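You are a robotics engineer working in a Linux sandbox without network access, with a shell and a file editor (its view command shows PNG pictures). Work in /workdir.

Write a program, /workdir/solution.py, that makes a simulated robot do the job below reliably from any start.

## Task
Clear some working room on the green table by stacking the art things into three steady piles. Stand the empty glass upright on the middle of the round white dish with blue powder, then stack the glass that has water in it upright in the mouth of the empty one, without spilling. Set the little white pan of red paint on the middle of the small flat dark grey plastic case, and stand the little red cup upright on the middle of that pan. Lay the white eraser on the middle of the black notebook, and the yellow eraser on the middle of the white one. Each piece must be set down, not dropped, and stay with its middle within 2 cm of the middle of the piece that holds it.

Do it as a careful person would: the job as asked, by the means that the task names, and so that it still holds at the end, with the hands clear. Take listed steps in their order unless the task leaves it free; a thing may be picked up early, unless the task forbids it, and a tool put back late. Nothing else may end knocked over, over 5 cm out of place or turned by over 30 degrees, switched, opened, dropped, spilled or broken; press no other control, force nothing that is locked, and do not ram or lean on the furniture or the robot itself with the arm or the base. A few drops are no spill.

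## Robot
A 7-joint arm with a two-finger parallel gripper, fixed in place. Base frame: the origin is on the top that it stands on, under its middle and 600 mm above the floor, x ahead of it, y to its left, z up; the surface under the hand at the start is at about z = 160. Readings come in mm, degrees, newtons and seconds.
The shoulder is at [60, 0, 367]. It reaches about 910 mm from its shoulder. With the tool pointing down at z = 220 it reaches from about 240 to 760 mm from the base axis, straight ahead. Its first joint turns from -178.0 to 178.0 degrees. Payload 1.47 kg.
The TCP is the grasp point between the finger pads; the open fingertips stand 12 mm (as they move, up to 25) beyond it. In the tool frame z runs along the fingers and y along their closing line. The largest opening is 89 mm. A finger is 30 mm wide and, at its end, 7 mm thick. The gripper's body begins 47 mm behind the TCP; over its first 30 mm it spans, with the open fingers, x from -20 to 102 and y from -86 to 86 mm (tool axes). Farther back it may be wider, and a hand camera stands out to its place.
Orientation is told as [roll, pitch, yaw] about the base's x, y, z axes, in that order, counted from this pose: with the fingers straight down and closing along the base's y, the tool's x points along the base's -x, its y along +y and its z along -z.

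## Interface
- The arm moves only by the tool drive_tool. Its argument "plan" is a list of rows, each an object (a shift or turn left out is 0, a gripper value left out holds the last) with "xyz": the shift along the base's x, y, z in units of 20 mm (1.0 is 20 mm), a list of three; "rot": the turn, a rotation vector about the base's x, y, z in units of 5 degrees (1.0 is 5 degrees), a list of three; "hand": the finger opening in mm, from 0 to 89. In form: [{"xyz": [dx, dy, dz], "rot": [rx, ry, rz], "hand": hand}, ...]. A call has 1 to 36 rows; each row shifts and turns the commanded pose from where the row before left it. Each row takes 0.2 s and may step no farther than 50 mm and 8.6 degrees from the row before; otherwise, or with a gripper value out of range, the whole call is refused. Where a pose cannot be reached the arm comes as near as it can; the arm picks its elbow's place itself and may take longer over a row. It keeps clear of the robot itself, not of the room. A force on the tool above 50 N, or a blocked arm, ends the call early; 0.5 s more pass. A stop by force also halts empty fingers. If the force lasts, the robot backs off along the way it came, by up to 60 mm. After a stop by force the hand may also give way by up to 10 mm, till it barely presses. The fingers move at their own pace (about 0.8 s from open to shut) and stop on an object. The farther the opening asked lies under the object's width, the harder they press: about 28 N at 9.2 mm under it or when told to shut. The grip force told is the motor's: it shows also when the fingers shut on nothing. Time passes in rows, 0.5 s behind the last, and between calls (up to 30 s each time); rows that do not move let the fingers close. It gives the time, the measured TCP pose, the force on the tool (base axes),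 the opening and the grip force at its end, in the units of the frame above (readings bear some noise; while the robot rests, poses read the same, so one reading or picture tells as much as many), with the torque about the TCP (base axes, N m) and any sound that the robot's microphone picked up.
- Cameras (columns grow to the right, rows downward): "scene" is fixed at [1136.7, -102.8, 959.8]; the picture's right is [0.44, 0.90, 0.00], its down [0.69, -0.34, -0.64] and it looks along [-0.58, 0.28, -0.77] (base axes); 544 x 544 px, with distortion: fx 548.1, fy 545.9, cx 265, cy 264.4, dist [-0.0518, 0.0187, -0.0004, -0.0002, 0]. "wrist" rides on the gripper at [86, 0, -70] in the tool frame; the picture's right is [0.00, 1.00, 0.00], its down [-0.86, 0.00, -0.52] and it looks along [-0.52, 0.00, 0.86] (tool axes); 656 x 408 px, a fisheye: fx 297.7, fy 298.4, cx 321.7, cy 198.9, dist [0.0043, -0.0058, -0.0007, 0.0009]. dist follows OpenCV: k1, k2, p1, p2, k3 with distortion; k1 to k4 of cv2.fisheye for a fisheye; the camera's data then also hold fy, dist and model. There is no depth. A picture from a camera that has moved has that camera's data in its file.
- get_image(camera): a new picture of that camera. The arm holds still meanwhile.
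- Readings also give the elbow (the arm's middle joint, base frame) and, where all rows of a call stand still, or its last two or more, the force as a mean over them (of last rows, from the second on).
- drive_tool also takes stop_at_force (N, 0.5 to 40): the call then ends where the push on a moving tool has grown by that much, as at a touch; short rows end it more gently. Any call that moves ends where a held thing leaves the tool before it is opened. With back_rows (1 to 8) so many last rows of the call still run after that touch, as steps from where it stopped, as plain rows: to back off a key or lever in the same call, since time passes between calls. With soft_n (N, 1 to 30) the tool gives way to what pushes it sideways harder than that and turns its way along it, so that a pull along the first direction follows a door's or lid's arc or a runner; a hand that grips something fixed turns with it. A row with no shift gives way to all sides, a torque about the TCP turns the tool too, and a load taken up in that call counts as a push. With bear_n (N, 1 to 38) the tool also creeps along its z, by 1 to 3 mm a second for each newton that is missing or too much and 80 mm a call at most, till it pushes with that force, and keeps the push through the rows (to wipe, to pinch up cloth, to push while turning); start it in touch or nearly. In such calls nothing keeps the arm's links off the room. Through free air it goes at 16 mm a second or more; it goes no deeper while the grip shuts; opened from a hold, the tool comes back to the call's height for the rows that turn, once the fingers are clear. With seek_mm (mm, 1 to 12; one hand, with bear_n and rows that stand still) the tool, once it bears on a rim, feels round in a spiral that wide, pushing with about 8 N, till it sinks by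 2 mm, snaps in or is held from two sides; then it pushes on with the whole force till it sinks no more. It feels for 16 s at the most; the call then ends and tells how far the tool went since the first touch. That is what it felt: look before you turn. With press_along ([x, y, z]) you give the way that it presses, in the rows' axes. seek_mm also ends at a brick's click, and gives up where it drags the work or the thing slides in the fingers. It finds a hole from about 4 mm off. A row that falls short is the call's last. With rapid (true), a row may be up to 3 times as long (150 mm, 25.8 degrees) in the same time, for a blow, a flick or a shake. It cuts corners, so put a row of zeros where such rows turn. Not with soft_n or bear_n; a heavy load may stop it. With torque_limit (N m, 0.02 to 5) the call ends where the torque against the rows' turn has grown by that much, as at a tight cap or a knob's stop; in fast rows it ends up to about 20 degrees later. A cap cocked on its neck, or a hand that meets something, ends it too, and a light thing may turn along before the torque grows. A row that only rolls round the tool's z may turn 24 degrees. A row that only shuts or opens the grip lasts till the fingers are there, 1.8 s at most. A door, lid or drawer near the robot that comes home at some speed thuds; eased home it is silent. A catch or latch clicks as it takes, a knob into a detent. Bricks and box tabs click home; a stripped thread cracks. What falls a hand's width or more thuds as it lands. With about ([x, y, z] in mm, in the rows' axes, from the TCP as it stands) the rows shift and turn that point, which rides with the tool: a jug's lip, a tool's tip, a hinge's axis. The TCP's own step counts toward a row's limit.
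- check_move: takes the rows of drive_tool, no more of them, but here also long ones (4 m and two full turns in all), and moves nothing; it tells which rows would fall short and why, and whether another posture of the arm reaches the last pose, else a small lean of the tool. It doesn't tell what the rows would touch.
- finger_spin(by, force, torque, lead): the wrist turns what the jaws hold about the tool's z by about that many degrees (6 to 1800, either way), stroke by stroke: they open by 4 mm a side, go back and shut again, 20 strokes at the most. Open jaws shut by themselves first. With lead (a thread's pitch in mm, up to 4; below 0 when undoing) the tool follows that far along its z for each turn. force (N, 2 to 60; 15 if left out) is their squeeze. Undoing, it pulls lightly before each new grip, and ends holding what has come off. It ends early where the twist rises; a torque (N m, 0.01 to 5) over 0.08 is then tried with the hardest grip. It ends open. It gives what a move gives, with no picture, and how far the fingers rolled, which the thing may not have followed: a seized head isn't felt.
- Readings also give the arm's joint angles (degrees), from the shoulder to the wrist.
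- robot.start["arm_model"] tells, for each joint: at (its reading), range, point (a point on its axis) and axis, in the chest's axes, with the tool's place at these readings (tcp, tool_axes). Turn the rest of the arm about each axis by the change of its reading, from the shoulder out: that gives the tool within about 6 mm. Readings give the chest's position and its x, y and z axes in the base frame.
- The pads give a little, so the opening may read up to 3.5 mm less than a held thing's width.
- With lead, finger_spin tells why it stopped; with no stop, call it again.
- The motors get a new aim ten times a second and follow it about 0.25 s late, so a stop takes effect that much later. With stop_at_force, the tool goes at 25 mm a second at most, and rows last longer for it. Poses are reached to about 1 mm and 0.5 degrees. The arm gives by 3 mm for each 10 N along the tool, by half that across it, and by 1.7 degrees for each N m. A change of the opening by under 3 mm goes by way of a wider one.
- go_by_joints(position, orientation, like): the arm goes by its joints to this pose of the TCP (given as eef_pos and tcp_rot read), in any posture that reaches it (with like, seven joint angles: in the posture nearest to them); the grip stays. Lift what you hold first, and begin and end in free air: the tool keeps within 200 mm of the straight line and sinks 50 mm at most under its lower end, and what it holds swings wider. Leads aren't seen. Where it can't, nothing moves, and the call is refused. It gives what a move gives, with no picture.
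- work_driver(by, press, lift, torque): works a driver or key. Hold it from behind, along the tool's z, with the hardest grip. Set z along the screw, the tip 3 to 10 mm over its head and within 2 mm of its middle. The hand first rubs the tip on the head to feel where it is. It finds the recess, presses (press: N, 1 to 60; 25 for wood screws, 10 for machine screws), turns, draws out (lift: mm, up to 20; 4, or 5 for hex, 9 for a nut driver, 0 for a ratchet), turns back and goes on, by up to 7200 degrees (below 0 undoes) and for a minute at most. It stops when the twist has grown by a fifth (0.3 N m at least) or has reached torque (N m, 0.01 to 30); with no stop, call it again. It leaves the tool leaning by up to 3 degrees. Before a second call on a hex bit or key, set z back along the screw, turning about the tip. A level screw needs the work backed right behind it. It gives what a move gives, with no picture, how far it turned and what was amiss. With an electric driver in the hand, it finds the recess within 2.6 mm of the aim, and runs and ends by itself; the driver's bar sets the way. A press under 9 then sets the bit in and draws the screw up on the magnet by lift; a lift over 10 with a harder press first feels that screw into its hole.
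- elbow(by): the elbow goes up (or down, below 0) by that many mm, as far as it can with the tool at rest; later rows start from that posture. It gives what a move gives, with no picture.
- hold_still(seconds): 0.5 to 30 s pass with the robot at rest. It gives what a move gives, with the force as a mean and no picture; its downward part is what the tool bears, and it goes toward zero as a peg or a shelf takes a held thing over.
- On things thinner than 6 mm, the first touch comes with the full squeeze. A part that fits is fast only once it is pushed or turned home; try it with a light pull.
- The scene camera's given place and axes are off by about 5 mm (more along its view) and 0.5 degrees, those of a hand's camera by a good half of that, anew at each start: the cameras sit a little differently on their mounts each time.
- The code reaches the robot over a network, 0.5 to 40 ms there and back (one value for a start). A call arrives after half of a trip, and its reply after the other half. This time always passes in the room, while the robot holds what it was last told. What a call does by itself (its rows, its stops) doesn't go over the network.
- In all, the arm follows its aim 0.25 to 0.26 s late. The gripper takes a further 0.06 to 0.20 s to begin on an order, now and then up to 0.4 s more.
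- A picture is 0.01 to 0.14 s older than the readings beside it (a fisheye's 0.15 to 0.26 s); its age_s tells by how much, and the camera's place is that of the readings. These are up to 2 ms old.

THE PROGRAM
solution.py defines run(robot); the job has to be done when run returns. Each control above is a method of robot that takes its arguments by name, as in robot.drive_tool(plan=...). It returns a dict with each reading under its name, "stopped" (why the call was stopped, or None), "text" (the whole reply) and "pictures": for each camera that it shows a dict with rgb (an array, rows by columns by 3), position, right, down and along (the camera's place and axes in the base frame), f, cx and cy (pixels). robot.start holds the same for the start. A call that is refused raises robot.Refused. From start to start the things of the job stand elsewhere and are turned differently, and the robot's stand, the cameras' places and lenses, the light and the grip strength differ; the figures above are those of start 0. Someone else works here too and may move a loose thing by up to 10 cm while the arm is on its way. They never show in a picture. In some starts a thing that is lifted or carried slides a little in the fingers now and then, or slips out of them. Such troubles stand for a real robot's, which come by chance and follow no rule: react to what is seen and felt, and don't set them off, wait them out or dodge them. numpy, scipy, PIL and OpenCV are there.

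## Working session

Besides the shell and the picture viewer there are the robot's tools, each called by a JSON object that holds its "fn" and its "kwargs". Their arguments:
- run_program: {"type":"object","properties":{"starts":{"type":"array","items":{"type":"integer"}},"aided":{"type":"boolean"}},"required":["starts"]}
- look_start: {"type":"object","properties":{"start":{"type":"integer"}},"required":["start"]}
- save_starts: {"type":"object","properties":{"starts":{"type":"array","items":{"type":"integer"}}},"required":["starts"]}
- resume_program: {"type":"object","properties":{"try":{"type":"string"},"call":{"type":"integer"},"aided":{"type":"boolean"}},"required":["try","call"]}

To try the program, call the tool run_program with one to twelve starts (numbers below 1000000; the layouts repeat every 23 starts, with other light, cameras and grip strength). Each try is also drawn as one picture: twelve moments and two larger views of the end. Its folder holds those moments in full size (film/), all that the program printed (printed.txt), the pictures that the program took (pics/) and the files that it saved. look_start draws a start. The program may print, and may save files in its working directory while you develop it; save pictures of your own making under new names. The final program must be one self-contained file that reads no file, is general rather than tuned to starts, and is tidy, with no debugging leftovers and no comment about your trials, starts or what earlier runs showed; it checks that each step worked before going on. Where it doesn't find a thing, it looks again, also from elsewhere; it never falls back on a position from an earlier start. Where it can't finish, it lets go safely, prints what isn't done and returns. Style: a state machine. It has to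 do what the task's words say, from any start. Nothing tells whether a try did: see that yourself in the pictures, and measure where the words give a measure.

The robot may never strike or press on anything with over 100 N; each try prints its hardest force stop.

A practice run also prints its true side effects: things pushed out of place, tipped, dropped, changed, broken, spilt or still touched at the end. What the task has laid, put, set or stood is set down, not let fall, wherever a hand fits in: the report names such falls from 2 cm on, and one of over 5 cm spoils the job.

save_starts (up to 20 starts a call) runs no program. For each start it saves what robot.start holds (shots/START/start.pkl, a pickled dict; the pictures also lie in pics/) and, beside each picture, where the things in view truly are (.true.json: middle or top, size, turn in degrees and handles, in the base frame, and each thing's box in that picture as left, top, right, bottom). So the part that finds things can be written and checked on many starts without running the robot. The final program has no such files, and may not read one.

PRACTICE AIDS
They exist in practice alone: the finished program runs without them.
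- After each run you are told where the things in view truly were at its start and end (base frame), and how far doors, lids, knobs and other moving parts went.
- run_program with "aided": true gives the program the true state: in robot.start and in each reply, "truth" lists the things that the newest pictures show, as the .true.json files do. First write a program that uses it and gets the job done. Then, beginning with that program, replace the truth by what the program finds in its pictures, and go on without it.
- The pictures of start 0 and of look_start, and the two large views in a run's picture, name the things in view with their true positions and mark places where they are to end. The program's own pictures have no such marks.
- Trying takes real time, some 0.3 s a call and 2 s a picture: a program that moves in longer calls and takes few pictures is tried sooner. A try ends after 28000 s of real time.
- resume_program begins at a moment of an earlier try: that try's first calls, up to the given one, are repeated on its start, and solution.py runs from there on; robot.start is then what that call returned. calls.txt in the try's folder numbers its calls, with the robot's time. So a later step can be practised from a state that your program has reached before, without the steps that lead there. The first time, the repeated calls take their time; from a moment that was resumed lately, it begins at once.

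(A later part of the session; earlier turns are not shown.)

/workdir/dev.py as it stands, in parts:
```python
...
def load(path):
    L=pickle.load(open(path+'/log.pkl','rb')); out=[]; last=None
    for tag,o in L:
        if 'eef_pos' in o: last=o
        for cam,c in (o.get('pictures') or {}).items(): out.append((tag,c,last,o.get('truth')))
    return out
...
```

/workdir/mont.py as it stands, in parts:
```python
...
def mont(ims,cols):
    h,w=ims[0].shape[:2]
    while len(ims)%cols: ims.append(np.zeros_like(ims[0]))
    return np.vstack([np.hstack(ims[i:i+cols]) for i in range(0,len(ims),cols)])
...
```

{"fn": "run_program", "kwargs": {"starts": [48,49,54,57,60,61,63,66], "aided": true}}

```text
start 48: the program ran to its end; ended at 95 s after 49 calls; force stops 0; side effects: none; picture: runs/010_start48/film.png
truly, at the start (base frame, mm): spare glass middle [778.0, -297.0, 206.0], turned 148.0 degrees; chalk powder dish middle [688.0, -392.0, 165.0], turned -97.0 degrees; water glass middle [839.0, -426.0, 206.0], turned 146.0 degrees; watercolour pan middle [443.0, -175.0, 166.0], turned -179.0 degrees; chalk case middle [485.0, -269.0, 165.0], turned 40.0 degrees; mixing cup middle [573.0, -219.0, 170.0], turned 135.0 degrees; sleeved eraser middle [549.0, -291.0, 166.0], turned 135.0 degrees; notebook middle [677.0, -6.0, 167.0], turned 119.0 degrees; soft art eraser middle [533.0, -95.0, 166.0], turned 135.0 degrees
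truly, at the end (base frame, mm): spare glass middle [778.0, -297.0, 206.0], turned 148.0 degrees; chalk powder dish middle [688.0, -392.0, 165.0], turned -97.0 degrees; water glass middle [839.0, -426.0, 206.0], turned 146.0 degrees; watercolour pan middle [443.0, -175.0, 166.0], turned -179.0 degrees; chalk case middle [485.0, -269.0, 165.0], turned 40.0 degrees; mixing cup middle [573.0, -219.0, 170.0], turned 135.0 degrees; sleeved eraser middle [549.0, -291.0, 166.0], turned 135.0 degrees; notebook middle [677.0, -6.0, 167.0], turned 119.0 degrees; soft art eraser middle [533.0, -95.0, 166.0], turned 135.0 degrees; chalk case lid middle [485.0, -269.0, 171.0], turned to -0.0 degrees (shut 0.0, open 140.0); electric pencil sharpener cord middle [445.0, -326.0, 168.0]; electric pencil sharpener plug middle [350.0, -286.0, 175.0], turned 135.0 degrees; shavings drawer middle [550.0, -440.0, 186.0], turned 135.0 degrees; light box power button middle [283.0, -346.0, 182.0], slid to -0.0 (shut 0.0, open 2.0); electric pencil sharpener middle [534.0, -456.0, 216.0], turned 135.0 degrees; sponge middle [191.0, -120.0, 16.0]
truly, parts that move: chalk case lid turns from 0 (shut) to 140 (open) degrees: -0 at the start, -0 to -0 on the way, -0 at the end; light box power button slides from 0 (shut) to 2 (open) mm: -0 at the start, -0 to -0 on the way, -0 at the end

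start 49: the program ran to its end; ended at 100 s after 49 calls; force stops 0; side effects: none; picture: runs/010_start49/film.png
truly, at the start (base frame, mm): spare glass middle [806.0, 337.0, 206.0], turned 32.0 degrees; chalk powder dish middle [728.0, 202.0, 165.0], turned -115.0 degrees; water glass middle [853.0, 45.0, 206.0], turned -147.0 degrees; watercolour pan middle [421.0, 175.0, 166.0], turned -66.0 degrees; chalk case middle [580.0, 281.0, 165.0], turned 105.0 degrees; mixing cup middle [446.0, 276.0, 170.0], turned 56.0 degrees; sleeved eraser middle [574.0, 159.0, 166.0], turned -180.0 degrees; notebook middle [494.0, 460.0, 167.0], turned -28.0 degrees; soft art eraser middle [421.0, 109.0, 166.0], turned 180.0 degrees; electric pencil sharpener plug middle [450.0, 45.0, 175.0], turned -180.0 degrees; chalk case lid middle [580.0, 281.0, 171.0], turned to -0.0 degrees (shut 0.0, open 140.0); electric pencil sharpener cord middle [545.0, 84.0, 168.0]; light box power button middle [445.0, -45.0, 182.0], slid to -0.0 (shut 0.0, open 2.0)
truly, at the end (base frame, mm): spare glass middle [806.0, 337.0, 206.0], turned 32.0 degrees; chalk powder dish middle [728.0, 202.0, 165.0], turned -115.0 degrees; water glass middle [853.0, 45.0, 206.0], turned -147.0 degrees; watercolour pan middle [421.0, 175.0, 166.0], turned -66.0 degrees; chalk case middle [580.0, 281.0, 165.0], turned 105.0 degrees; mixing cup middle [446.0, 276.0, 170.0], turned 56.0 degrees; sleeved eraser middle [574.0, 159.0, 166.0], turned -180.0 degrees; notebook middle [494.0, 460.0, 167.0], turned -28.0 degrees; soft art eraser middle [421.0, 109.0, 166.0], turned 180.0 degrees; electric pencil sharpener plug middle [450.0, 45.0, 175.0], turned -180.0 degrees; electric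 pencil sharpener cord middle [545.0, 84.0, 168.0]; light box power button middle [445.0, -45.0, 182.0], slid to -0.0 (shut 0.0, open 2.0); chalk case lid middle [580.0, 281.0, 171.0], turned to -0.0 degrees (shut 0.0, open 140.0); glue cap middle [260.0, -70.0, 76.0], turned -180.0 degrees; electric pencil sharpener middle [700.0, 55.0, 216.0], turned -180.0 degrees; shavings drawer middle [700.0, 78.0, 186.0], turned 180.0 degrees
truly, parts that move: chalk case lid turns from 0 (shut) to 140 (open) degrees: -0 at the start, -0 to -0 on the way, -0 at the end; light box power button slides from 0 (shut) to 2 (open) mm: -0 at the start, -0 to -0 on the way, -0 at the end

start 54: the program ran to its end; ended at 93 s after 49 calls; force stops 0; side effects: none; picture: runs/010_start54/film.png
truly, at the start (base frame, mm): spare glass middle [680.0, 360.0, 206.0], turned 180.0 degrees; chalk powder dish middle [799.0, 253.0, 165.0], turned -73.0 degrees; water glass middle [944.0, 46.0, 206.0], turned -80.0 degrees; watercolour pan middle [465.0, 262.0, 166.0], turned 99.0 degrees; chalk case middle [598.0, 345.0, 165.0], turned 51.0 degrees; mixing cup middle [519.0, 179.0, 170.0], turned -114.0 degrees; sleeved eraser middle [652.0, 175.0, 166.0], turned 180.0 degrees; notebook middle [487.0, 495.0, 167.0], turned -102.0 degrees; soft art eraser middle [649.0, 238.0, 166.0], turned 180.0 degrees
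truly, at the end (base frame, mm): spare glass middle [680.0, 360.0, 206.0], turned 180.0 degrees; chalk powder dish middle [799.0, 253.0, 165.0], turned -73.0 degrees; water glass middle [944.0, 46.0, 206.0], turned -80.0 degrees; watercolour pan middle [465.0, 262.0, 166.0], turned 99.0 degrees; chalk case middle [598.0, 345.0, 165.0], turned 51.0 degrees; mixing cup middle [519.0, 179.0, 170.0], turned -114.0 degrees; sleeved eraser middle [652.0, 175.0, 166.0], turned 180.0 degrees; notebook middle [487.0, 495.0, 167.0], turned -102.0 degrees; soft art eraser middle [649.0, 238.0, 166.0], turned 180.0 degrees; chalk case lid middle [598.0, 345.0, 171.0], turned to -0.0 degrees (shut 0.0, open 140.0); wad of shavings middle [686.0, 84.0, 174.0], turned 180.0 degrees; electric pencil sharpener middle [700.0, 55.0, 216.0], turned 180.0 degrees; shavings drawer middle [700.0, 77.0, 186.0], turned 180.0 degrees; wad of shavings middle [716.0, 82.0, 174.0], turned 180.0 degrees; electric pencil sharpener cord middle [545.0, 84.0, 168.0]; electric pencil sharpener plug middle [450.0, 45.0, 175.0], turned 180.0 degrees
truly, parts that move: light box power button slides from 0 (shut) to 2 (open) mm: -0 at the start, -0 to -0 on the way, -0 at the end; chalk case lid turns from 0 (shut) to 140 (open) degrees: -0 at the start, -0 to -0 on the way, -0 at the end

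start 57: the program ran to its end; ended at 101 s after 49 calls; force stops 0; side effects: none; picture: runs/010_start57/film.png
truly, at the start (base frame, mm): spare glass middle [829.0, 336.0, 206.0], turned 179.0 degrees; chalk powder dish middle [672.0, 310.0, 165.0], turned 175.0 degrees; water glass middle [873.0, 139.0, 206.0], turned -155.0 degrees; watercolour pan middle [386.0, 237.0, 166.0], turned -108.0 degrees; chalk case middle [561.0, 296.0, 165.0], turned 0.0 degrees; mixing cup middle [404.0, 128.0, 170.0], turned -154.0 degrees; sleeved eraser middle [539.0, 199.0, 166.0], turned 180.0 degrees; notebook middle [495.0, 440.0, 167.0], turned -90.0 degrees; soft art eraser middle [640.0, 157.0, 166.0], turned 180.0 degrees; chalk case lid middle [561.0, 296.0, 171.0], turned to -0.0 degrees (shut 0.0, open 140.0); electric pencil sharpener plug middle [450.0, 45.0, 175.0], turned 180.0 degrees; electric pencil sharpener cord middle [545.0, 84.0, 168.0]
truly, at the end (base frame, mm): spare glass middle [829.0, 336.0, 206.0], turned 179.0 degrees; chalk powder dish middle [672.0, 310.0, 165.0], turned 175.0 degrees; water glass middle [873.0, 139.0, 206.0], turned -155.0 degrees; watercolour pan middle [386.0, 237.0, 166.0], turned -108.0 degrees; chalk case middle [561.0, 296.0, 165.0], turned 0.0 degrees; mixing cup middle [404.0, 128.0, 170.0], turned -154.0 degrees; sleeved eraser middle [539.0, 199.0, 166.0], turned 180.0 degrees; notebook middle [495.0, 440.0, 167.0], turned -90.0 degrees; soft art eraser middle [640.0, 157.0, 166.0], turned 180.0 degrees; electric pencil sharpener middle [700.0, 55.0, 216.0], turned 180.0 degrees; shavings drawer middle [700.0, 77.0, 186.0], turned 180.0 degrees; electric pencil sharpener cord middle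 [545.0, 84.0, 168.0]; chalk case lid middle [561.0, 296.0, 171.0], turned to -0.0 degrees (shut 0.0, open 140.0); electric pencil sharpener plug middle [450.0, 45.0, 175.0], turned 180.0 degrees; light box power button middle [445.0, -45.0, 182.0], slid to -0.0 (shut 0.0, open 2.0); light box middle [610.0, -185.0, 171.0], turned 180.0 degrees
truly, parts that move: chalk case lid turns from 0 (shut) to 140 (open) degrees: -0 at the start, -0 to -0 on the way, -0 at the end; light box power button slides from 0 (shut) to 2 (open) mm: -0 at the start, -0 to -0 on the way, -0 at the end

start 60: the program ran to its end; ended at 80 s after 49 calls; force stops 0; side effects: none; picture: runs/010_start60/film.png
truly, at the start (base frame, mm): spare glass middle [584.0, 286.0, 206.0], turned 175.0 degrees; chalk powder dish middle [879.0, 236.0, 165.0], turned 23.0 degrees; water glass middle [720.0, 237.0, 206.0], turned 84.0 degrees; watercolour pan middle [446.0, 203.0, 166.0], turned -151.0 degrees; chalk case middle [556.0, 158.0, 165.0], turned -7.0 degrees; mixing cup middle [482.0, 331.0, 170.0], turned 157.0 degrees; sleeved eraser middle [677.0, 153.0, 166.0], turned -180.0 degrees; notebook middle [506.0, 498.0, 167.0], turned 76.0 degrees; soft art eraser middle [388.0, 287.0, 166.0], turned -180.0 degrees; chalk case lid middle [556.0, 158.0, 171.0], turned to -0.0 degrees (shut 0.0, open 140.0); electric pencil sharpener plug middle [450.0, 45.0, 175.0], turned -180.0 degrees; electric pencil sharpener cord middle [545.0, 84.0, 168.0]; light box power button middle [445.0, -45.0, 182.0], slid to -0.0 (shut 0.0, open 2.0)
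truly, at the end (base frame, mm): spare glass middle [584.0, 286.0, 206.0], turned 175.0 degrees; chalk powder dish middle [879.0, 236.0, 165.0], turned 23.0 degrees; water glass middle [720.0, 237.0, 206.0], turned 84.0 degrees; watercolour pan middle [446.0, 203.0, 166.0], turned -151.0 degrees; chalk case middle [556.0, 158.0, 165.0], turned -7.0 degrees; mixing cup middle [482.0, 331.0, 170.0], turned 157.0 degrees; sleeved eraser middle [677.0, 153.0, 166.0], turned -180.0 degrees; notebook middle [506.0, 498.0, 167.0], turned 76.0 degrees; soft art eraser middle [388.0, 287.0, 166.0], turned -180.0 degrees; chalk case lid middle [556.0, 158.0, 171.0], turned to -0.0 degrees (shut 0.0, open 140.0); electric pencil sharpener plug middle [450.0, 45.0, 175.0], turned -180.0 degrees; electric pencil sharpener cord middle [545.0, 84.0, 168.0]; light box power button middle [445.0, -45.0, 182.0], slid to -0.0 (shut 0.0, open 2.0); sponge middle [220.0, 50.0, 16.0]; electric pencil sharpener middle [700.0, 55.0, 216.0], turned -180.0 degrees; glue cap middle [260.0, -70.0, 76.0], turned -180.0 degrees
truly, parts that move: chalk case lid turns from 0 (shut) to 140 (open) degrees: -0 at the start, -0 to -0 on the way, -0 at the end; light box power button slides from 0 (shut) to 2 (open) mm: -0 at the start, -0 to -0 on the way, -0 at the end

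start 61: the program ran to its end; ended at 103 s after 49 calls; force stops 0; side effects: none; picture: runs/010_start61/film.png
truly, at the start (base frame, mm): spare glass middle [784.0, 344.0, 206.0], turned -15.0 degrees; chalk powder dish middle [740.0, 220.0, 165.0], turned 180.0 degrees; water glass middle [951.0, -80.0, 206.0], turned -137.0 degrees; watercolour pan middle [463.0, 290.0, 166.0], turned -165.0 degrees; chalk case middle [566.0, 287.0, 165.0], turned -54.0 degrees; mixing cup middle [402.0, 132.0, 170.0], turned -61.0 degrees; sleeved eraser middle [587.0, 212.0, 166.0], turned 180.0 degrees; notebook middle [495.0, 472.0, 167.0], turned 37.0 degrees; soft art eraser middle [405.0, 243.0, 166.0], turned 180.0 degrees; chalk case lid middle [566.0, 287.0, 171.0], turned to -0.0 degrees (shut 0.0, open 140.0); electric pencil sharpener plug middle [450.0, 45.0, 175.0], turned 180.0 degrees
truly, at the end (base frame, mm): spare glass middle [784.0, 344.0, 206.0], turned -15.0 degrees; chalk powder dish middle [740.0, 220.0, 165.0], turned 180.0 degrees; water glass middle [951.0, -80.0, 206.0], turned -137.0 degrees; watercolour pan middle [463.0, 290.0, 166.0], turned -165.0 degrees; chalk case middle [586.0, 334.0, 165.0], turned -61.0 degrees; mixing cup middle [402.0, 132.0, 170.0], turned -61.0 degrees; sleeved eraser middle [587.0, 212.0, 166.0], turned 180.0 degrees; notebook middle [495.0, 472.0, 167.0], turned 37.0 degrees; soft art eraser middle [405.0, 243.0, 166.0], turned 180.0 degrees; electric pencil sharpener plug middle [450.0, 45.0, 175.0], turned 180.0 degrees; chalk case lid middle [586.0, 334.0, 171.0], turned to -0.0 degrees (shut 0.0, open 140.0); electric pencil sharpener cord middle [545.0, 84.0, 168.0]; light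 box power button middle [445.0, -45.0, 182.0], slid to -0.0 (shut 0.0, open 2.0); sponge middle [220.0, 50.0, 16.0]; electric pencil sharpener middle [700.0, 55.0, 216.0], turned 180.0 degrees; glue cap middle [260.0, -70.0, 76.0], turned 180.0 degrees
truly, parts that move: chalk case lid turns from 0 (shut) to 140 (open) degrees: -0 at the start, -0 to -0 on the way, -0 at the end; light box power button slides from 0 (shut) to 2 (open) mm: -0 at the start, -0 to -0 on the way, -0 at the end

start 63: the program ran to its end; ended at 93 s after 49 calls; force stops 0; side effects: none; picture: runs/010_start63/film.png
truly, at the start (base frame, mm): spare glass middle [680.0, 310.0, 206.0], turned 180.0 degrees; chalk powder dish middle [833.0, 279.0, 165.0], turned 19.0 degrees; water glass middle [941.0, -142.0, 206.0], turned -164.0 degrees; watercolour pan middle [406.0, 164.0, 166.0], turned 25.0 degrees; chalk case middle [537.0, 215.0, 165.0], turned 177.0 degrees; mixing cup middle [558.0, 153.0, 170.0], turned 35.0 degrees; sleeved eraser middle [641.0, 231.0, 166.0], turned 180.0 degrees; notebook middle [521.0, 421.0, 167.0], turned -8.0 degrees; soft art eraser middle [386.0, 390.0, 166.0], turned 180.0 degrees; chalk case lid middle [537.0, 215.0, 171.0], turned to -0.0 degrees (shut 0.0, open 140.0); electric pencil sharpener plug middle [450.0, -5.0, 175.0], turned 180.0 degrees; electric pencil sharpener cord middle [545.0, 34.0, 168.0]
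truly, at the end (base frame, mm): spare glass middle [680.0, 310.0, 206.0], turned 180.0 degrees; chalk powder dish middle [833.0, 279.0, 165.0], turned 19.0 degrees; water glass middle [941.0, -142.0, 206.0], turned -164.0 degrees; watercolour pan middle [406.0, 164.0, 166.0], turned 25.0 degrees; chalk case middle [537.0, 215.0, 165.0], turned 177.0 degrees; mixing cup middle [558.0, 153.0, 170.0], turned 35.0 degrees; sleeved eraser middle [641.0, 231.0, 166.0], turned 180.0 degrees; notebook middle [521.0, 421.0, 167.0], turned -8.0 degrees; soft art eraser middle [386.0, 390.0, 166.0], turned 180.0 degrees; chalk case lid middle [537.0, 215.0, 171.0], turned to -0.0 degrees (shut 0.0, open 140.0); electric pencil sharpener cord middle [545.0, 34.0, 168.0]; electric pencil sharpener plug middle [450.0, -5.0, 175.0], turned 180.0 degrees
truly, parts that move: chalk case lid turns from 0 (shut) to 140 (open) degrees: -0 at the start, -0 to -0 on the way, -0 at the end; light box power button slides from 0 (shut) to 2 (open) mm: -0 at the start, -0 to -0 on the way, -0 at the end

start 66: the program ran to its end; ended at 87 s after 49 calls; force stops 0; side effects: none; picture: runs/010_start66/film.png
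truly, at the start (base frame, mm): spare glass middle [680.0, 360.0, 206.0], turned 180.0 degrees; chalk powder dish middle [819.0, 274.0, 165.0], turned -123.0 degrees; water glass middle [913.0, -42.0, 206.0], turned 111.0 degrees; watercolour pan middle [607.0, 268.0, 166.0], turned -150.0 degrees; chalk case middle [540.0, 300.0, 165.0], turned 180.0 degrees; mixing cup middle [530.0, 173.0, 170.0], turned -21.0 degrees; sleeved eraser middle [754.0, 149.0, 166.0], turned 180.0 degrees; notebook middle [555.0, 528.0, 167.0], turned 179.0 degrees; soft art eraser middle [388.0, 121.0, 166.0], turned 180.0 degrees; electric pencil sharpener plug middle [450.0, 45.0, 175.0], turned 180.0 degrees; light box power button middle [445.0, -45.0, 182.0], slid to -0.0 (shut 0.0, open 2.0); spray bottle trigger middle [142.0, -196.0, 225.0], turned to -0.0 degrees (shut 0.0, open 20.0)
truly, at the end (base frame, mm): spare glass middle [680.0, 360.0, 206.0], turned 180.0 degrees; chalk powder dish middle [819.0, 274.0, 165.0], turned -123.0 degrees; water glass middle [913.0, -42.0, 206.0], turned 111.0 degrees; watercolour pan middle [607.0, 268.0, 166.0], turned -150.0 degrees; chalk case middle [540.0, 300.0, 165.0], turned 180.0 degrees; mixing cup middle [530.0, 173.0, 170.0], turned -21.0 degrees; sleeved eraser middle [754.0, 149.0, 166.0], turned 180.0 degrees; notebook middle [555.0, 528.0, 167.0], turned 179.0 degrees; soft art eraser middle [388.0, 121.0, 166.0], turned 180.0 degrees; electric pencil sharpener plug middle [450.0, 45.0, 175.0], turned 180.0 degrees; electric pencil sharpener cord middle [545.0, 84.0, 168.0]; light box power button middle [445.0, -45.0, 182.0], slid to -0.0 (shut 0.0, open 2.0); chalk case lid middle [540.0, 300.0, 171.0], turned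 to -0.0 degrees (shut 0.0, open 140.0); glue cap middle [260.0, -70.0, 76.0], turned 180.0 degrees; sponge middle [220.0, 50.0, 16.0]; glue stick middle [260.0, -70.0, 41.0], turned 180.0 degrees
truly, parts that move: light box power button slides from 0 (shut) to 2 (open) mm: -0 at the start, -0 to -0 on the way, -0 at the end; spray bottle trigger turns from 0 (shut) to 20 (open) degrees: -0 at the start, -0 to -0 on the way, -0 at the end; chalk case lid turns from 0 (shut) to 140 (open) degrees: -0 at the start, -0 to -0 on the way, -0 at the end
```

```bash
cd /workdir && ls && cat p_head.py p_post.py p_arm.py
```

```text
dev.py
dump.py
kin0.py
lib0.py
mont.py
p_arm.py
p_head.py
p_post.py
pics
runs
shots
solution.py
start0
t.py
v
vis0.py
"""Stacks the art things on the green table into three piles.

Lengths are in mm and angles in degrees, in the robot's base frame.  A pose of the hand is
(x, y, z, heading, lean): the camera stands out towards the heading, the fingers lean from
straight down towards it, and their closing line is always level.
"""
from dataclasses import dataclass

import cv2
import numpy as np
from scipy import ndimage
from scipy.optimize import least_squares
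from scipy.spatial import cKDTree
from scipy.spatial.transform import Rotation

SHOULDER = np.array([60.0, 0.0, 367.0])
UP = np.array([0.0, 0.0, 1.0])
TOOL_DOWN = np.diag([-1.0, 1.0, -1.0])
CAMERA_ON_TOOL = np.array([86.0, 0.0, -70.0])
WIDE_OPEN = 89.0
NOMINAL_TABLE = 160.0


def wrap(angle, period=360.0):
    return (angle + period / 2) % period - period / 2


def unit(angle):
    angle = np.radians(angle)
    return np.stack([np.cos(angle), np.sin(angle)], -1)


def bearing(xy):
    """Direction of a place as seen from the shoulder."""
    xy = np.asarray(xy)
    return np.degrees(np.arctan2(xy[..., 1] - SHOULDER[1], xy[..., 0] - SHOULDER[0]))


def tool_axes(pose):
    """Rotation matrices (tool to base) of one or many poses."""
    pose = np.asarray(pose, float)
    heading, lean = np.radians(pose[..., 3]), np.radians(pose[..., 4])
    ch, sh, cl, sl = np.cos(heading), np.sin(heading), np.cos(lean), np.sin(lean)
    x = np.stack([ch * cl, sh * cl, sl], -1)
    z = np.stack([ch * sl, sh * sl, -cl], -1)
    return np.stack([x, np.cross(z, x), z], -1)


def make_pose(xy, z, heading, lean):
    """A pose whose heading is counted within half a turn of the arm's own direction."""
    ahead = bearing(xy)
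    return np.array([xy[0], xy[1], z, ahead + wrap(heading - ahead), lean], float)


def raised(pose, by):
    return pose + np.array([0, 0, by, 0, 0])


def tip_depth(opening):
    """How far the fingertips stand beyond the TCP; they swing on 53.5 mm links."""
    return np.sqrt(53.5 ** 2 - (opening / 2 - 10) ** 2) - 28.5


class Posture:
    """Where the arm's links are at many poses, with the elbow up in the arm's plane."""

    UPPER_ARM, UPPER_BEND = np.hypot(293, 52.5), np.arctan2(52.5, 293)
    FOREARM, FORE_BEND = np.hypot(342.5, 77.5), np.arctan2(77.5, 342.5)
    WRIST_BACK, WRIST_ASIDE = 247.0, 76.0

    def __init__(self, poses):
        axes = tool_axes(poses)
        along = axes[:, :, 2]
        flange = poses[:, :3] - self.WRIST_BACK * along
        wrist = flange - self.WRIST_ASIDE * np.c_[unit(bearing(poses)), np.zeros(len(poses))]
        for _ in range(12):
            azimuth = bearing(wrist)
            out = np.c_[unit(azimuth), np.zeros(len(poses))]
            normal = np.cross(UP, out)
            span = np.linalg.norm(wrist - SHOULDER, axis=1)
            rise = np.arcsin((wrist[:, 2] - SHOULDER[2]) / span)
            upper = rise + self._corner(self.UPPER_ARM, span, self.FOREARM) + self.UPPER_BEND
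            fore = rise - self._corner(self.FOREARM, span, self.UPPER_ARM) - self.FORE_BEND
            forearm = out * np.cos(fore)[:, None] + UP * np.sin(fore)[:, None]
            hinge = np.cross(forearm, along)
            hinge = hinge * np.sign((hinge * normal).sum(1))[:, None] + 0.005 * normal
            hinge /= np.linalg.norm(hinge, axis=1)[:, None]
            wrist = (wrist + 2 * (flange + self.WRIST_ASIDE * np.cross(hinge, along))) / 3
        self.wrist, self.forearm, self.hinge, self.flange = wrist, forearm, hinge, flange
        self.slack = self.UPPER_ARM + self.FOREARM - span
        self.joints = np.c_[azimuth, 90 - np.degrees(upper), np.zeros(len(poses)), np.degrees(upper - fore),
                            self._turn(normal, hinge, forearm), self._turn(forearm, along, hinge),
                            self._turn(hinge, -axes[:, :, 1], along)]

    @staticmethod
    def _corner(a, b, opposite):
        return np.arccos(np.clip((a * a + b * b - opposite * opposite) / (2 * a * b), -1, 1))

    @staticmethod
    def _turn(a, b, axis):
        return np.degrees(np.arctan2((np.cross(a, b) * axis).sum(1), (a * b).sum(1)))

    @property
    def feasible(self):
        joints = np.abs(self.joints)
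        return (self.slack > 2.5) & (joints[:, 3] < 160) & (joints[:, 4] < 50) & (joints[:, 6] < 160)


class Arm:
    """Drives the robot along poses and keeps track of the pose that it was last told."""

    def __init__(self, robot):
        self.robot = robot
        self.reading = robot.start
        self.aim = None
        self.aim_axes = None

    @property
    def position(self):
        return np.array(self.reading["eef_pos"], float)

    @property
    def axes(self):
        return Rotation.from_euler("xyz", self.reading["tcp_rot"], degrees=True).as_matrix() @ TOOL_DOWN

    @property
    def opening(self):
        return self.reading["opening"]

    @property
    def pose(self):
        x, y, z = self.axes.T
        heading = np.degrees(np.arctan2(y[0], -y[1]))
        return make_pose(self.position, self.position[2], heading, np.degrees(np.arctan2(x[2], -z[2])))

    def adopt_reading(self):
        self.aim, self.aim_axes = self.pose, self.axes

    def unfold(self, pose):
        """Goes to a pose by the joints, into the posture with the elbow up."""
        orientation = Rotation.from_matrix(tool_axes(pose) @ TOOL_DOWN).as_euler("xyz", degrees=True)
        self.reading = self.robot.go_by_joints(position=pose[:3].tolist(), orientation=orientation.tolist(),
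                                               like=Posture(pose[None]).joints[0].tolist())
        self.adopt_reading()

    def move(self, goal, speed=150.0, touch=None):
        """Moves in a straight line, easing in and out; returns why it was stopped, or None."""
        start = self.aim.copy()
        change = goal - start
        seconds = max(np.linalg.norm(change[:3]) / min(speed, 150), np.hypot(*change[3:]) / min(0.2 * speed + 8, 26))
        count = int(np.ceil(seconds / 0.2)) + 1
        share = np.linspace(0, 1, count + 1)[1:]
        if touch is None:
            share = (1 - np.cos(np.pi * share)) / 2
        poses = start + share[:, None] * change
        for first in range(0, count, 35):
            stopped = self._drive(poses[first:first + 35], touch)
            if stopped:
                return stopped
        return None

    def _drive(self, poses, touch):
        rows, place, axes = [], self.aim[:3], self.aim_axes
        for pose in poses:
            turn = Rotation.from_matrix(tool_axes(pose) @ axes.T).as_rotvec(degrees=True)
            rows.append({"xyz": ((pose[:3] - place) / 20).tolist(), "rot": (turn / 5).tolist()})
            place, axes = pose[:3], tool_axes(pose)
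        options = {} if touch is None else {"stop_at_force": touch}
        self.reading = self.robot.drive_tool(plan=rows + [{"xyz": [0, 0, 0]}], **options)
        miss = self.position - place
        stopped = self.reading["stopped"] or ("fell short" if np.linalg.norm(miss) > 6 else None)
        if stopped:
            self.adopt_reading()
        else:
            # The readings scatter round the commanded pose, so only a part of the miss is believed.
            twist = Rotation.from_matrix(self.axes @ axes.T).as_rotvec()
            self.aim = poses[-1] + np.r_[0.25 * miss, 0, 0]
            self.aim_axes = Rotation.from_rotvec(0.25 * twist).as_matrix() @ axes
        return stopped

    def set_opening(self, opening):
        self.reading = self.robot.drive_tool(plan=[{"hand": float(np.clip(opening, 0, WIDE_OPEN))}])

    def load(self, seconds=3.0):
        """Mean downward force on the tool."""
        self.reading = self.robot.hold_still(seconds=seconds)
        return -self.reading["force"][2]
```

```bash
cd /workdir && cat dev.py mont.py && sed -n '/^def run/,$p' solution.py && ls runs runs/009_start47 && cat shots/0/pics/*scene.true.json | head -c 3000
```

```text
import numpy as np, cv2, pickle, time
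from scipy.spatial.transform import Rotation as Rot
R0=np.diag([-1.,1,-1])
def rpy2R(rpy): return Rot.from_euler('xyz',rpy,degrees=True).as_matrix()@R0
def R2rpy(R): return Rot.from_matrix(R@R0).as_euler('xyz',degrees=True)
def Rz(a): return Rot.from_euler('z',a,degrees=True).as_matrix()
def Ry(a): return Rot.from_euler('y',a,degrees=True).as_matrix()
def Rx(a): return Rot.from_euler('x',a,degrees=True).as_matrix()
class Arm:
    def __init__(s,robot):
        s.r=robot; s.last=robot.start; s.log=[]
    def pose(s): return np.array(s.last['eef_pos']),rpy2R(s.last['tcp_rot'])
    def note(s,tag,o):
        s.last=o
        print(tag,[o.get(k) for k in ['time','eef_pos','tcp_rot','force','opening','grip_force','joint angles']],(o['stopped'] or '')[:60])
        s.log.append((tag,o))
        return o
    def rows(s,p,R=None,hand=None,step=40,rstep=7,n=None):
        p0,Ra=s.pose()
        if R is None: R=Ra
        d=np.array(p,float)-p0; rv=Rot.from_matrix(R@Ra.T).as_rotvec(degrees=True)
        n=n or int(max(1,np.ceil(np.linalg.norm(d)/step),np.ceil(np.linalg.norm(rv)/rstep)))
        rows=[{'xyz':(d/n/20).tolist(),'rot':(rv/n/5).tolist()} for i in range(n)]
        if hand is not None: rows[0]['hand']=hand
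        return rows
    def move(s,p,R=None,hand=None,step=40,rstep=7,tag='move',**kw):
        rows=s.rows(p,R,hand,step,rstep)
        for i in range(0,len(rows),36):
            o=s.note(tag,s.r.drive_tool(plan=rows[i:i+36],**kw))
            if o['stopped']: break
        return o
    def hand(s,w,tag='hand'):
        return s.note(tag,s.r.drive_tool(plan=[{'hand':w}]))
    def pic(s,cam,tag):
        o=s.r.get_image(camera=cam); s.log.append((tag,o)); return o
    def save(s): pickle.dump(s.log,open('log.pkl','wb'))
class Kin:
    def __init__(s,m,chest=(0,0,367)):
        s.at=np.array(m['at']); s.lo,s.hi=np.array(m['range']).T
        s.pt=np.array(m['point'])+chest; s.ax=np.array(m['axis']); s.ax/=np.linalg.norm(s.ax,axis=1)[:,None]
        s.tcp=np.array(m['tcp'])+chest; s.R=np.array(m['tool_axes']).T
        u,_,v=np.linalg.svd(s.R); s.R=u@v
    def fk(s,q):
        R=np.eye(3); t=np.zeros(3); P=[];A=[]
        Rs=Rot.from_rotvec(s.ax*np.radians(np.asarray(q)-s.at)[:,None]).as_matrix()
        for i in range(7):
            P.append(R@s.pt[i]+t); A.append(R@s.ax[i])
            t=t+R@(s.pt[i]-Rs[i]@s.pt[i]); R=R@Rs[i]
        return R@s.tcp+t,R@s.R,np.array(P),np.array(A)
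    def ik(s,p,R,q0,w3=0.3):
        q=np.array(q0,float)
        for it in range(100):
            t,Rt,P,A=s.fk(q)
            e=np.r_[p-t,300*Rot.from_matrix(R@Rt.T).as_rotvec(),-w3*300*np.radians(q[2])]
            J=np.vstack([np.cross(A,t-P).T,300*A.T,w3*300*np.eye(7)[2:3]])
            d=np.linalg.solve(J.T@J+100*np.eye(7),J.T@e); d*=min(1,0.3/max(abs(d).max(),1e-9))
            q=np.clip(q+np.degrees(d),s.lo,s.hi)
            if abs(d).max()<1e-4: break
        return q,np.linalg.norm(e[:6])
def project(c,P):
    d=np.asarray(P,float)-c['position']
    x,y,z=d@c['right'],d@c['down'],d@c['along']
    k=c['dist']
    if c['model']=='fisheye':
        r=np.hypot(x,y)+1e-9; t=np.arctan2(r,z); t2=t*t
        s=t*(1+t2*(k[0]+t2*(k[1]+t2*(k[2]+t2*k[3]))))/r
        u,v=x*s,y*s
    else:
        x,y=x/z,y/z; r2=x*x+y*y; s=1+r2*(k[0]+r2*(k[1]+r2*k[4]))
        u=x*s+2*k[2]*x*y+k[3]*(r2+2*x*x); v=y*s+k[2]*(r2+2*y*y)+2*k[3]*x*y
    return np.stack([c['f']*u+c['cx'],c['fy']*v+c['cy']],-1)
def rectify(c,o,e1,e2,r1,r2,res):
    A,B=np.meshgrid(np.arange(r1[0],r1[1],res),np.arange(r2[0],r2[1],res))
    uv=project(c,o+A[...,None]*e1+B[...,None]*e2).astype(np.float32)
    return cv2.remap(c['rgb'][:,:,::-1].copy(),uv[...,0],uv[...,1],cv2.INTER_CUBIC)
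def grid(im,r1,r2,res,step=20):
    im=im.copy(); g=im.copy()
    for a in range(int(np.ceil(r1[0]/step))*step,r1[1],step):
        x=int((a-r1[0])/res); cv2.line(g,(x,0),(x,im.shape[0]),(0,255,255),1); cv2.putText(im,str(a),(x+1,10),0,0.33,(255,0,0),1)
    for b in range(int(np.ceil(r2[0]/step))*step,r2[1],step):
        y=int((b-r2[0])/res); cv2.line(g,(0,y),(im.shape[1],y),(0,255,255),1); cv2.putText(im,str(b),(0,y-1),0,0.33,(255,0,0),1)
    return cv2.addWeighted(im,0.8,g,0.2,0)
def load(path):
    L=pickle.load(open(path+'/log.pkl','rb')); out=[]; last=None
    for tag,o in L:
        if 'eef_pos' in o: last=o
        for cam,c in (o.get('pictures') or {}).items(): out.append((tag,c,last,o.get('truth')))
    return out
from mont import mont
np.set_printoptions(precision=1,suppress=True,linewidth=150)
import pickle, numpy as np, cv2, sys
def mont(ims,cols):
    h,w=ims[0].shape[:2]
    while len(ims)%cols: ims.append(np.zeros_like(ims[0]))
    return np.vstack([np.hstack(ims[i:i+cols]) for i in range(0,len(ims),cols)])
if __name__=='__main__':
  for cam,cols,n in [('scene',3,6),('wrist',3,9)]:
    for k in range(0,24,n):
        ims=[]
        for s in range(k,k+n):
            im=pickle.load(open(f'shots/{s}/start.pkl','rb'))['pictures'][cam]['rgb'][:,:,::-1].copy()
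            cv2.putText(im,str(s),(5,25),0,0.8,(0,255,255),2); ims.append(im)
        cv2.imwrite(f'v/{cam}_{k}.png',mont(ims,cols))
def run(robot):
    import pickle
    arm=Arm(robot); log=[]
    def pic(tag,cam='wrist'):
        o=robot.get_image(camera=cam); log.append((tag,o['pictures'][cam],dict(arm.reading,truth=None),o['truth']))
        for t in o['truth']: T[t['name']]=t
    T={t['name']:t for t in robot.start['truth']}
    for cam in('scene','wrist'): log.append(('start',robot.start['pictures'][cam],dict(arm.reading,pictures=None,truth=None),robot.start['truth']))
    names=['spare glass','water glass','chalk powder dish','watercolour pan','chalk case','mixing cup','sleeved eraser','notebook','soft art eraser']
    b=[bearing(np.array(T[n]['centre'])) for n in names]; mid=(max(b)+min(b))/2
    def P(r,a,z,h,l): return make_pose(SHOULDER[:2]+r*unit(a),z,a+h,l)
    try:
        arm.unfold(P(420,mid,480,0,20))
        for r,a,h,l in [(420,22,0,22),(420,0,0,22),(420,-22,0,22),(690,-20,0,31),(690,0,0,31),(690,20,0,31)]:
            s=arm.move(P(r,mid+a,470,h,l),200); pic('survey')
            if s: print(s)
        for n in names:
            g=np.array(T[n]['centre']); a=bearing(g); r=np.linalg.norm(g[:2]-SHOULDER[:2])
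            tall=[np.array(t['centre'][:2]) for k,t in T.items() if k!=n and ('glass' in k or k=='electric pencil sharpener')]
            if 'glass' in n: p=P(min(r,865),a,305,0,50)
            elif 'dish' in n: p=P(r,a,320,0,45)
            else:
                z=305 if min(np.linalg.norm(t-g[:2]) for t in tall)<175 else 225
                p=P(r,a,z,wrap(T[n]['yaw']-a,180),0)
                if not Posture(p[None]).feasible[0] or r>660: p=P(r,a,305,0,25)
            q=arm.aim.copy(); q[2]=350; s1=arm.move(q,200)
            q=p.copy(); q[2]=350; s2=arm.move(q,200); s3=arm.move(p,100,touch=8)
            if s1 or s2 or s3: print(n,s1,s2,s3)
            pic(n)
    finally:
        pickle.dump(log,open('log.pkl','wb'))
runs:
003_start0
004_start8
005_start10
006_start0
007_start0
009_start47
010_start48
010_start49
010_start54
010_start57
010_start60
010_start61
010_start63
010_start66

runs/009_start47:
calls.txt
film
film.png
log.pkl
pics
printed.txt
solution.py
{"time_s": 0.0, "things": [{"name": "spare glass", "centre": [699.0, 276.0, 206.0], "size": [80.0, 78.0, 92.0], "yaw": -2.0, "tilt": 0, "foot_top_z": [160.0, 252.0], "box": [327, 253, 378, 320]}, {"name": "chalk powder dish", "centre": [855.0, 246.0, 165.0], "size": [100.0, 100.0, 9.0], "yaw": -170.0, "tilt": 0, "foot_top_z": [160.0, 169.0], "box": [350, 351, 416, 411]}, {"name": "water glass", "centre": [916.0, 50.0, 206.0], "size": [80.0, 78.0, 92.0], "yaw": -99.0, "tilt": 0, "foot_top_z": [160.0, 252.0], "box": [264, 419, 325, 496]}, {"name": "watercolour pan", "centre": [409.0, 100.0, 166.0], "size": [44.0, 32.0, 11.0], "yaw": -66.0, "tilt": 0, "foot_top_z": [160.0, 171.0], "box": [179, 214, 207, 238]}, {"name": "chalk case", "centre": [588.0, 264.0, 165.0], "size": [54.0, 33.0, 9.0], "yaw": -91.0, "tilt":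 0, "foot_top_z": [160.0, 169.0], "box": [294, 250, 327, 273]}, {"name": "mixing cup", "centre": [440.0, 224.0, 170.0], "size": [50.0, 39.0, 21.0], "yaw": -125.0, "tilt": 0, "foot_top_z": [160.0, 181.0], "box": [245, 204, 270, 224]}, {"name": "sleeved eraser", "centre": [706.0, 200.0, 166.0], "size": [60.0, 24.0, 12.0], "yaw": 180.0, "tilt": 0, "foot_top_z": [160.0, 172.0], "box": [298, 305, 326, 338]}, {"name": "notebook", "centre": [475.0, 430.0, 167.0], "size": [155.0, 210.0, 13.0], "yaw": 3.0, "tilt": 0, "foot_top_z": [160.0, 173.0], "box": [294, 160, 417, 240]}, {"name": "soft art eraser", "centre": [453.0, 281.0, 166.0], "size": [45.0, 22.0, 11.0], "yaw": 180.0, "tilt": 0, "foot_top_z": [160.0, 171.0], "box": [277, 203, 294, 221]}, {"name": "electric pencil sharpener plug", "centre": [450.0, -5.0, 175.0], "size": [36.0, 40.0, 43.0], "yaw": 180.0, "tilt": 0, "foot_top_z": [153.0, 196.0], "box": [134, 240, 166, 264]}, {"name": "light box power button", "centre": [445.0, -95.0, 182.0], "handles": [[445.0, -95.0, 184.0]], "moves": "slides", "axis": [0.0, 0.0, -1.0], "now": -0.0, "shut_open": [0.0, 2.0], "box": [95, 264, 104, 271]}, {"name": "electric pencil sharpener cord", "centre": [545.0, 34.0, 168.0], "corners": [[657.0, -30.0, 172.0], [657.0, -30.0, 172.0], [449.0, 55.0, 167.0], [450.0, 25.0, 186.0]], "top_z": 192.0, "box": [165, 241, 206, 305]}, {"name": "electric pencil sharpener", "centre": [700.0, 5.0, 216.0], "size": [84.0, 100.0, 112.0], "yaw": 180.0, "tilt": 0, "foot_top_z": [160.0, 272.0], "box": [161, 300, 244, 397]}]}
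```

View /workdir/start0/pics/000_scene.png

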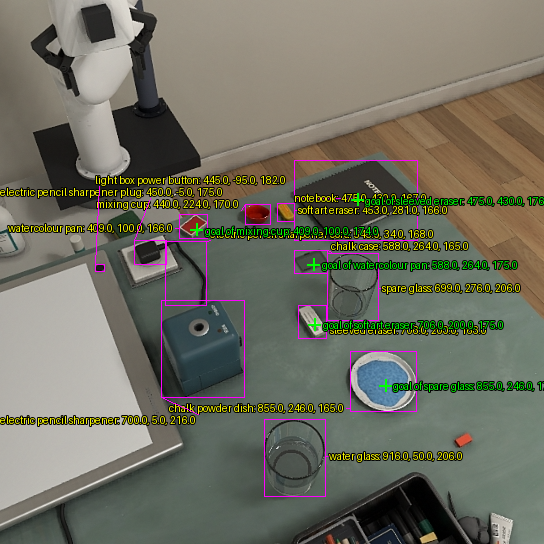

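```bash
cd /workdir && cat > data.py <<'E'
from dev import *
import glob
RUNS=['runs/009_start47']+sorted(glob.glob('runs/010_start*'))
def LOG(r): return pickle.load(open(r+'/log.pkl','rb'))
E
python -c "
from data import *
for k,r in enumerate(RUNS[:3]):
    L=LOG(r); ims=[cv2.resize(p['rgb'][:,:,::-1],(492,306),interpolation=cv2.INTER_AREA) for t,p,_,_ in L[1:]]
    cv2.imwrite(f'v/d{k}.png',mont(ims,4))
"
```

```text
(no output)
```

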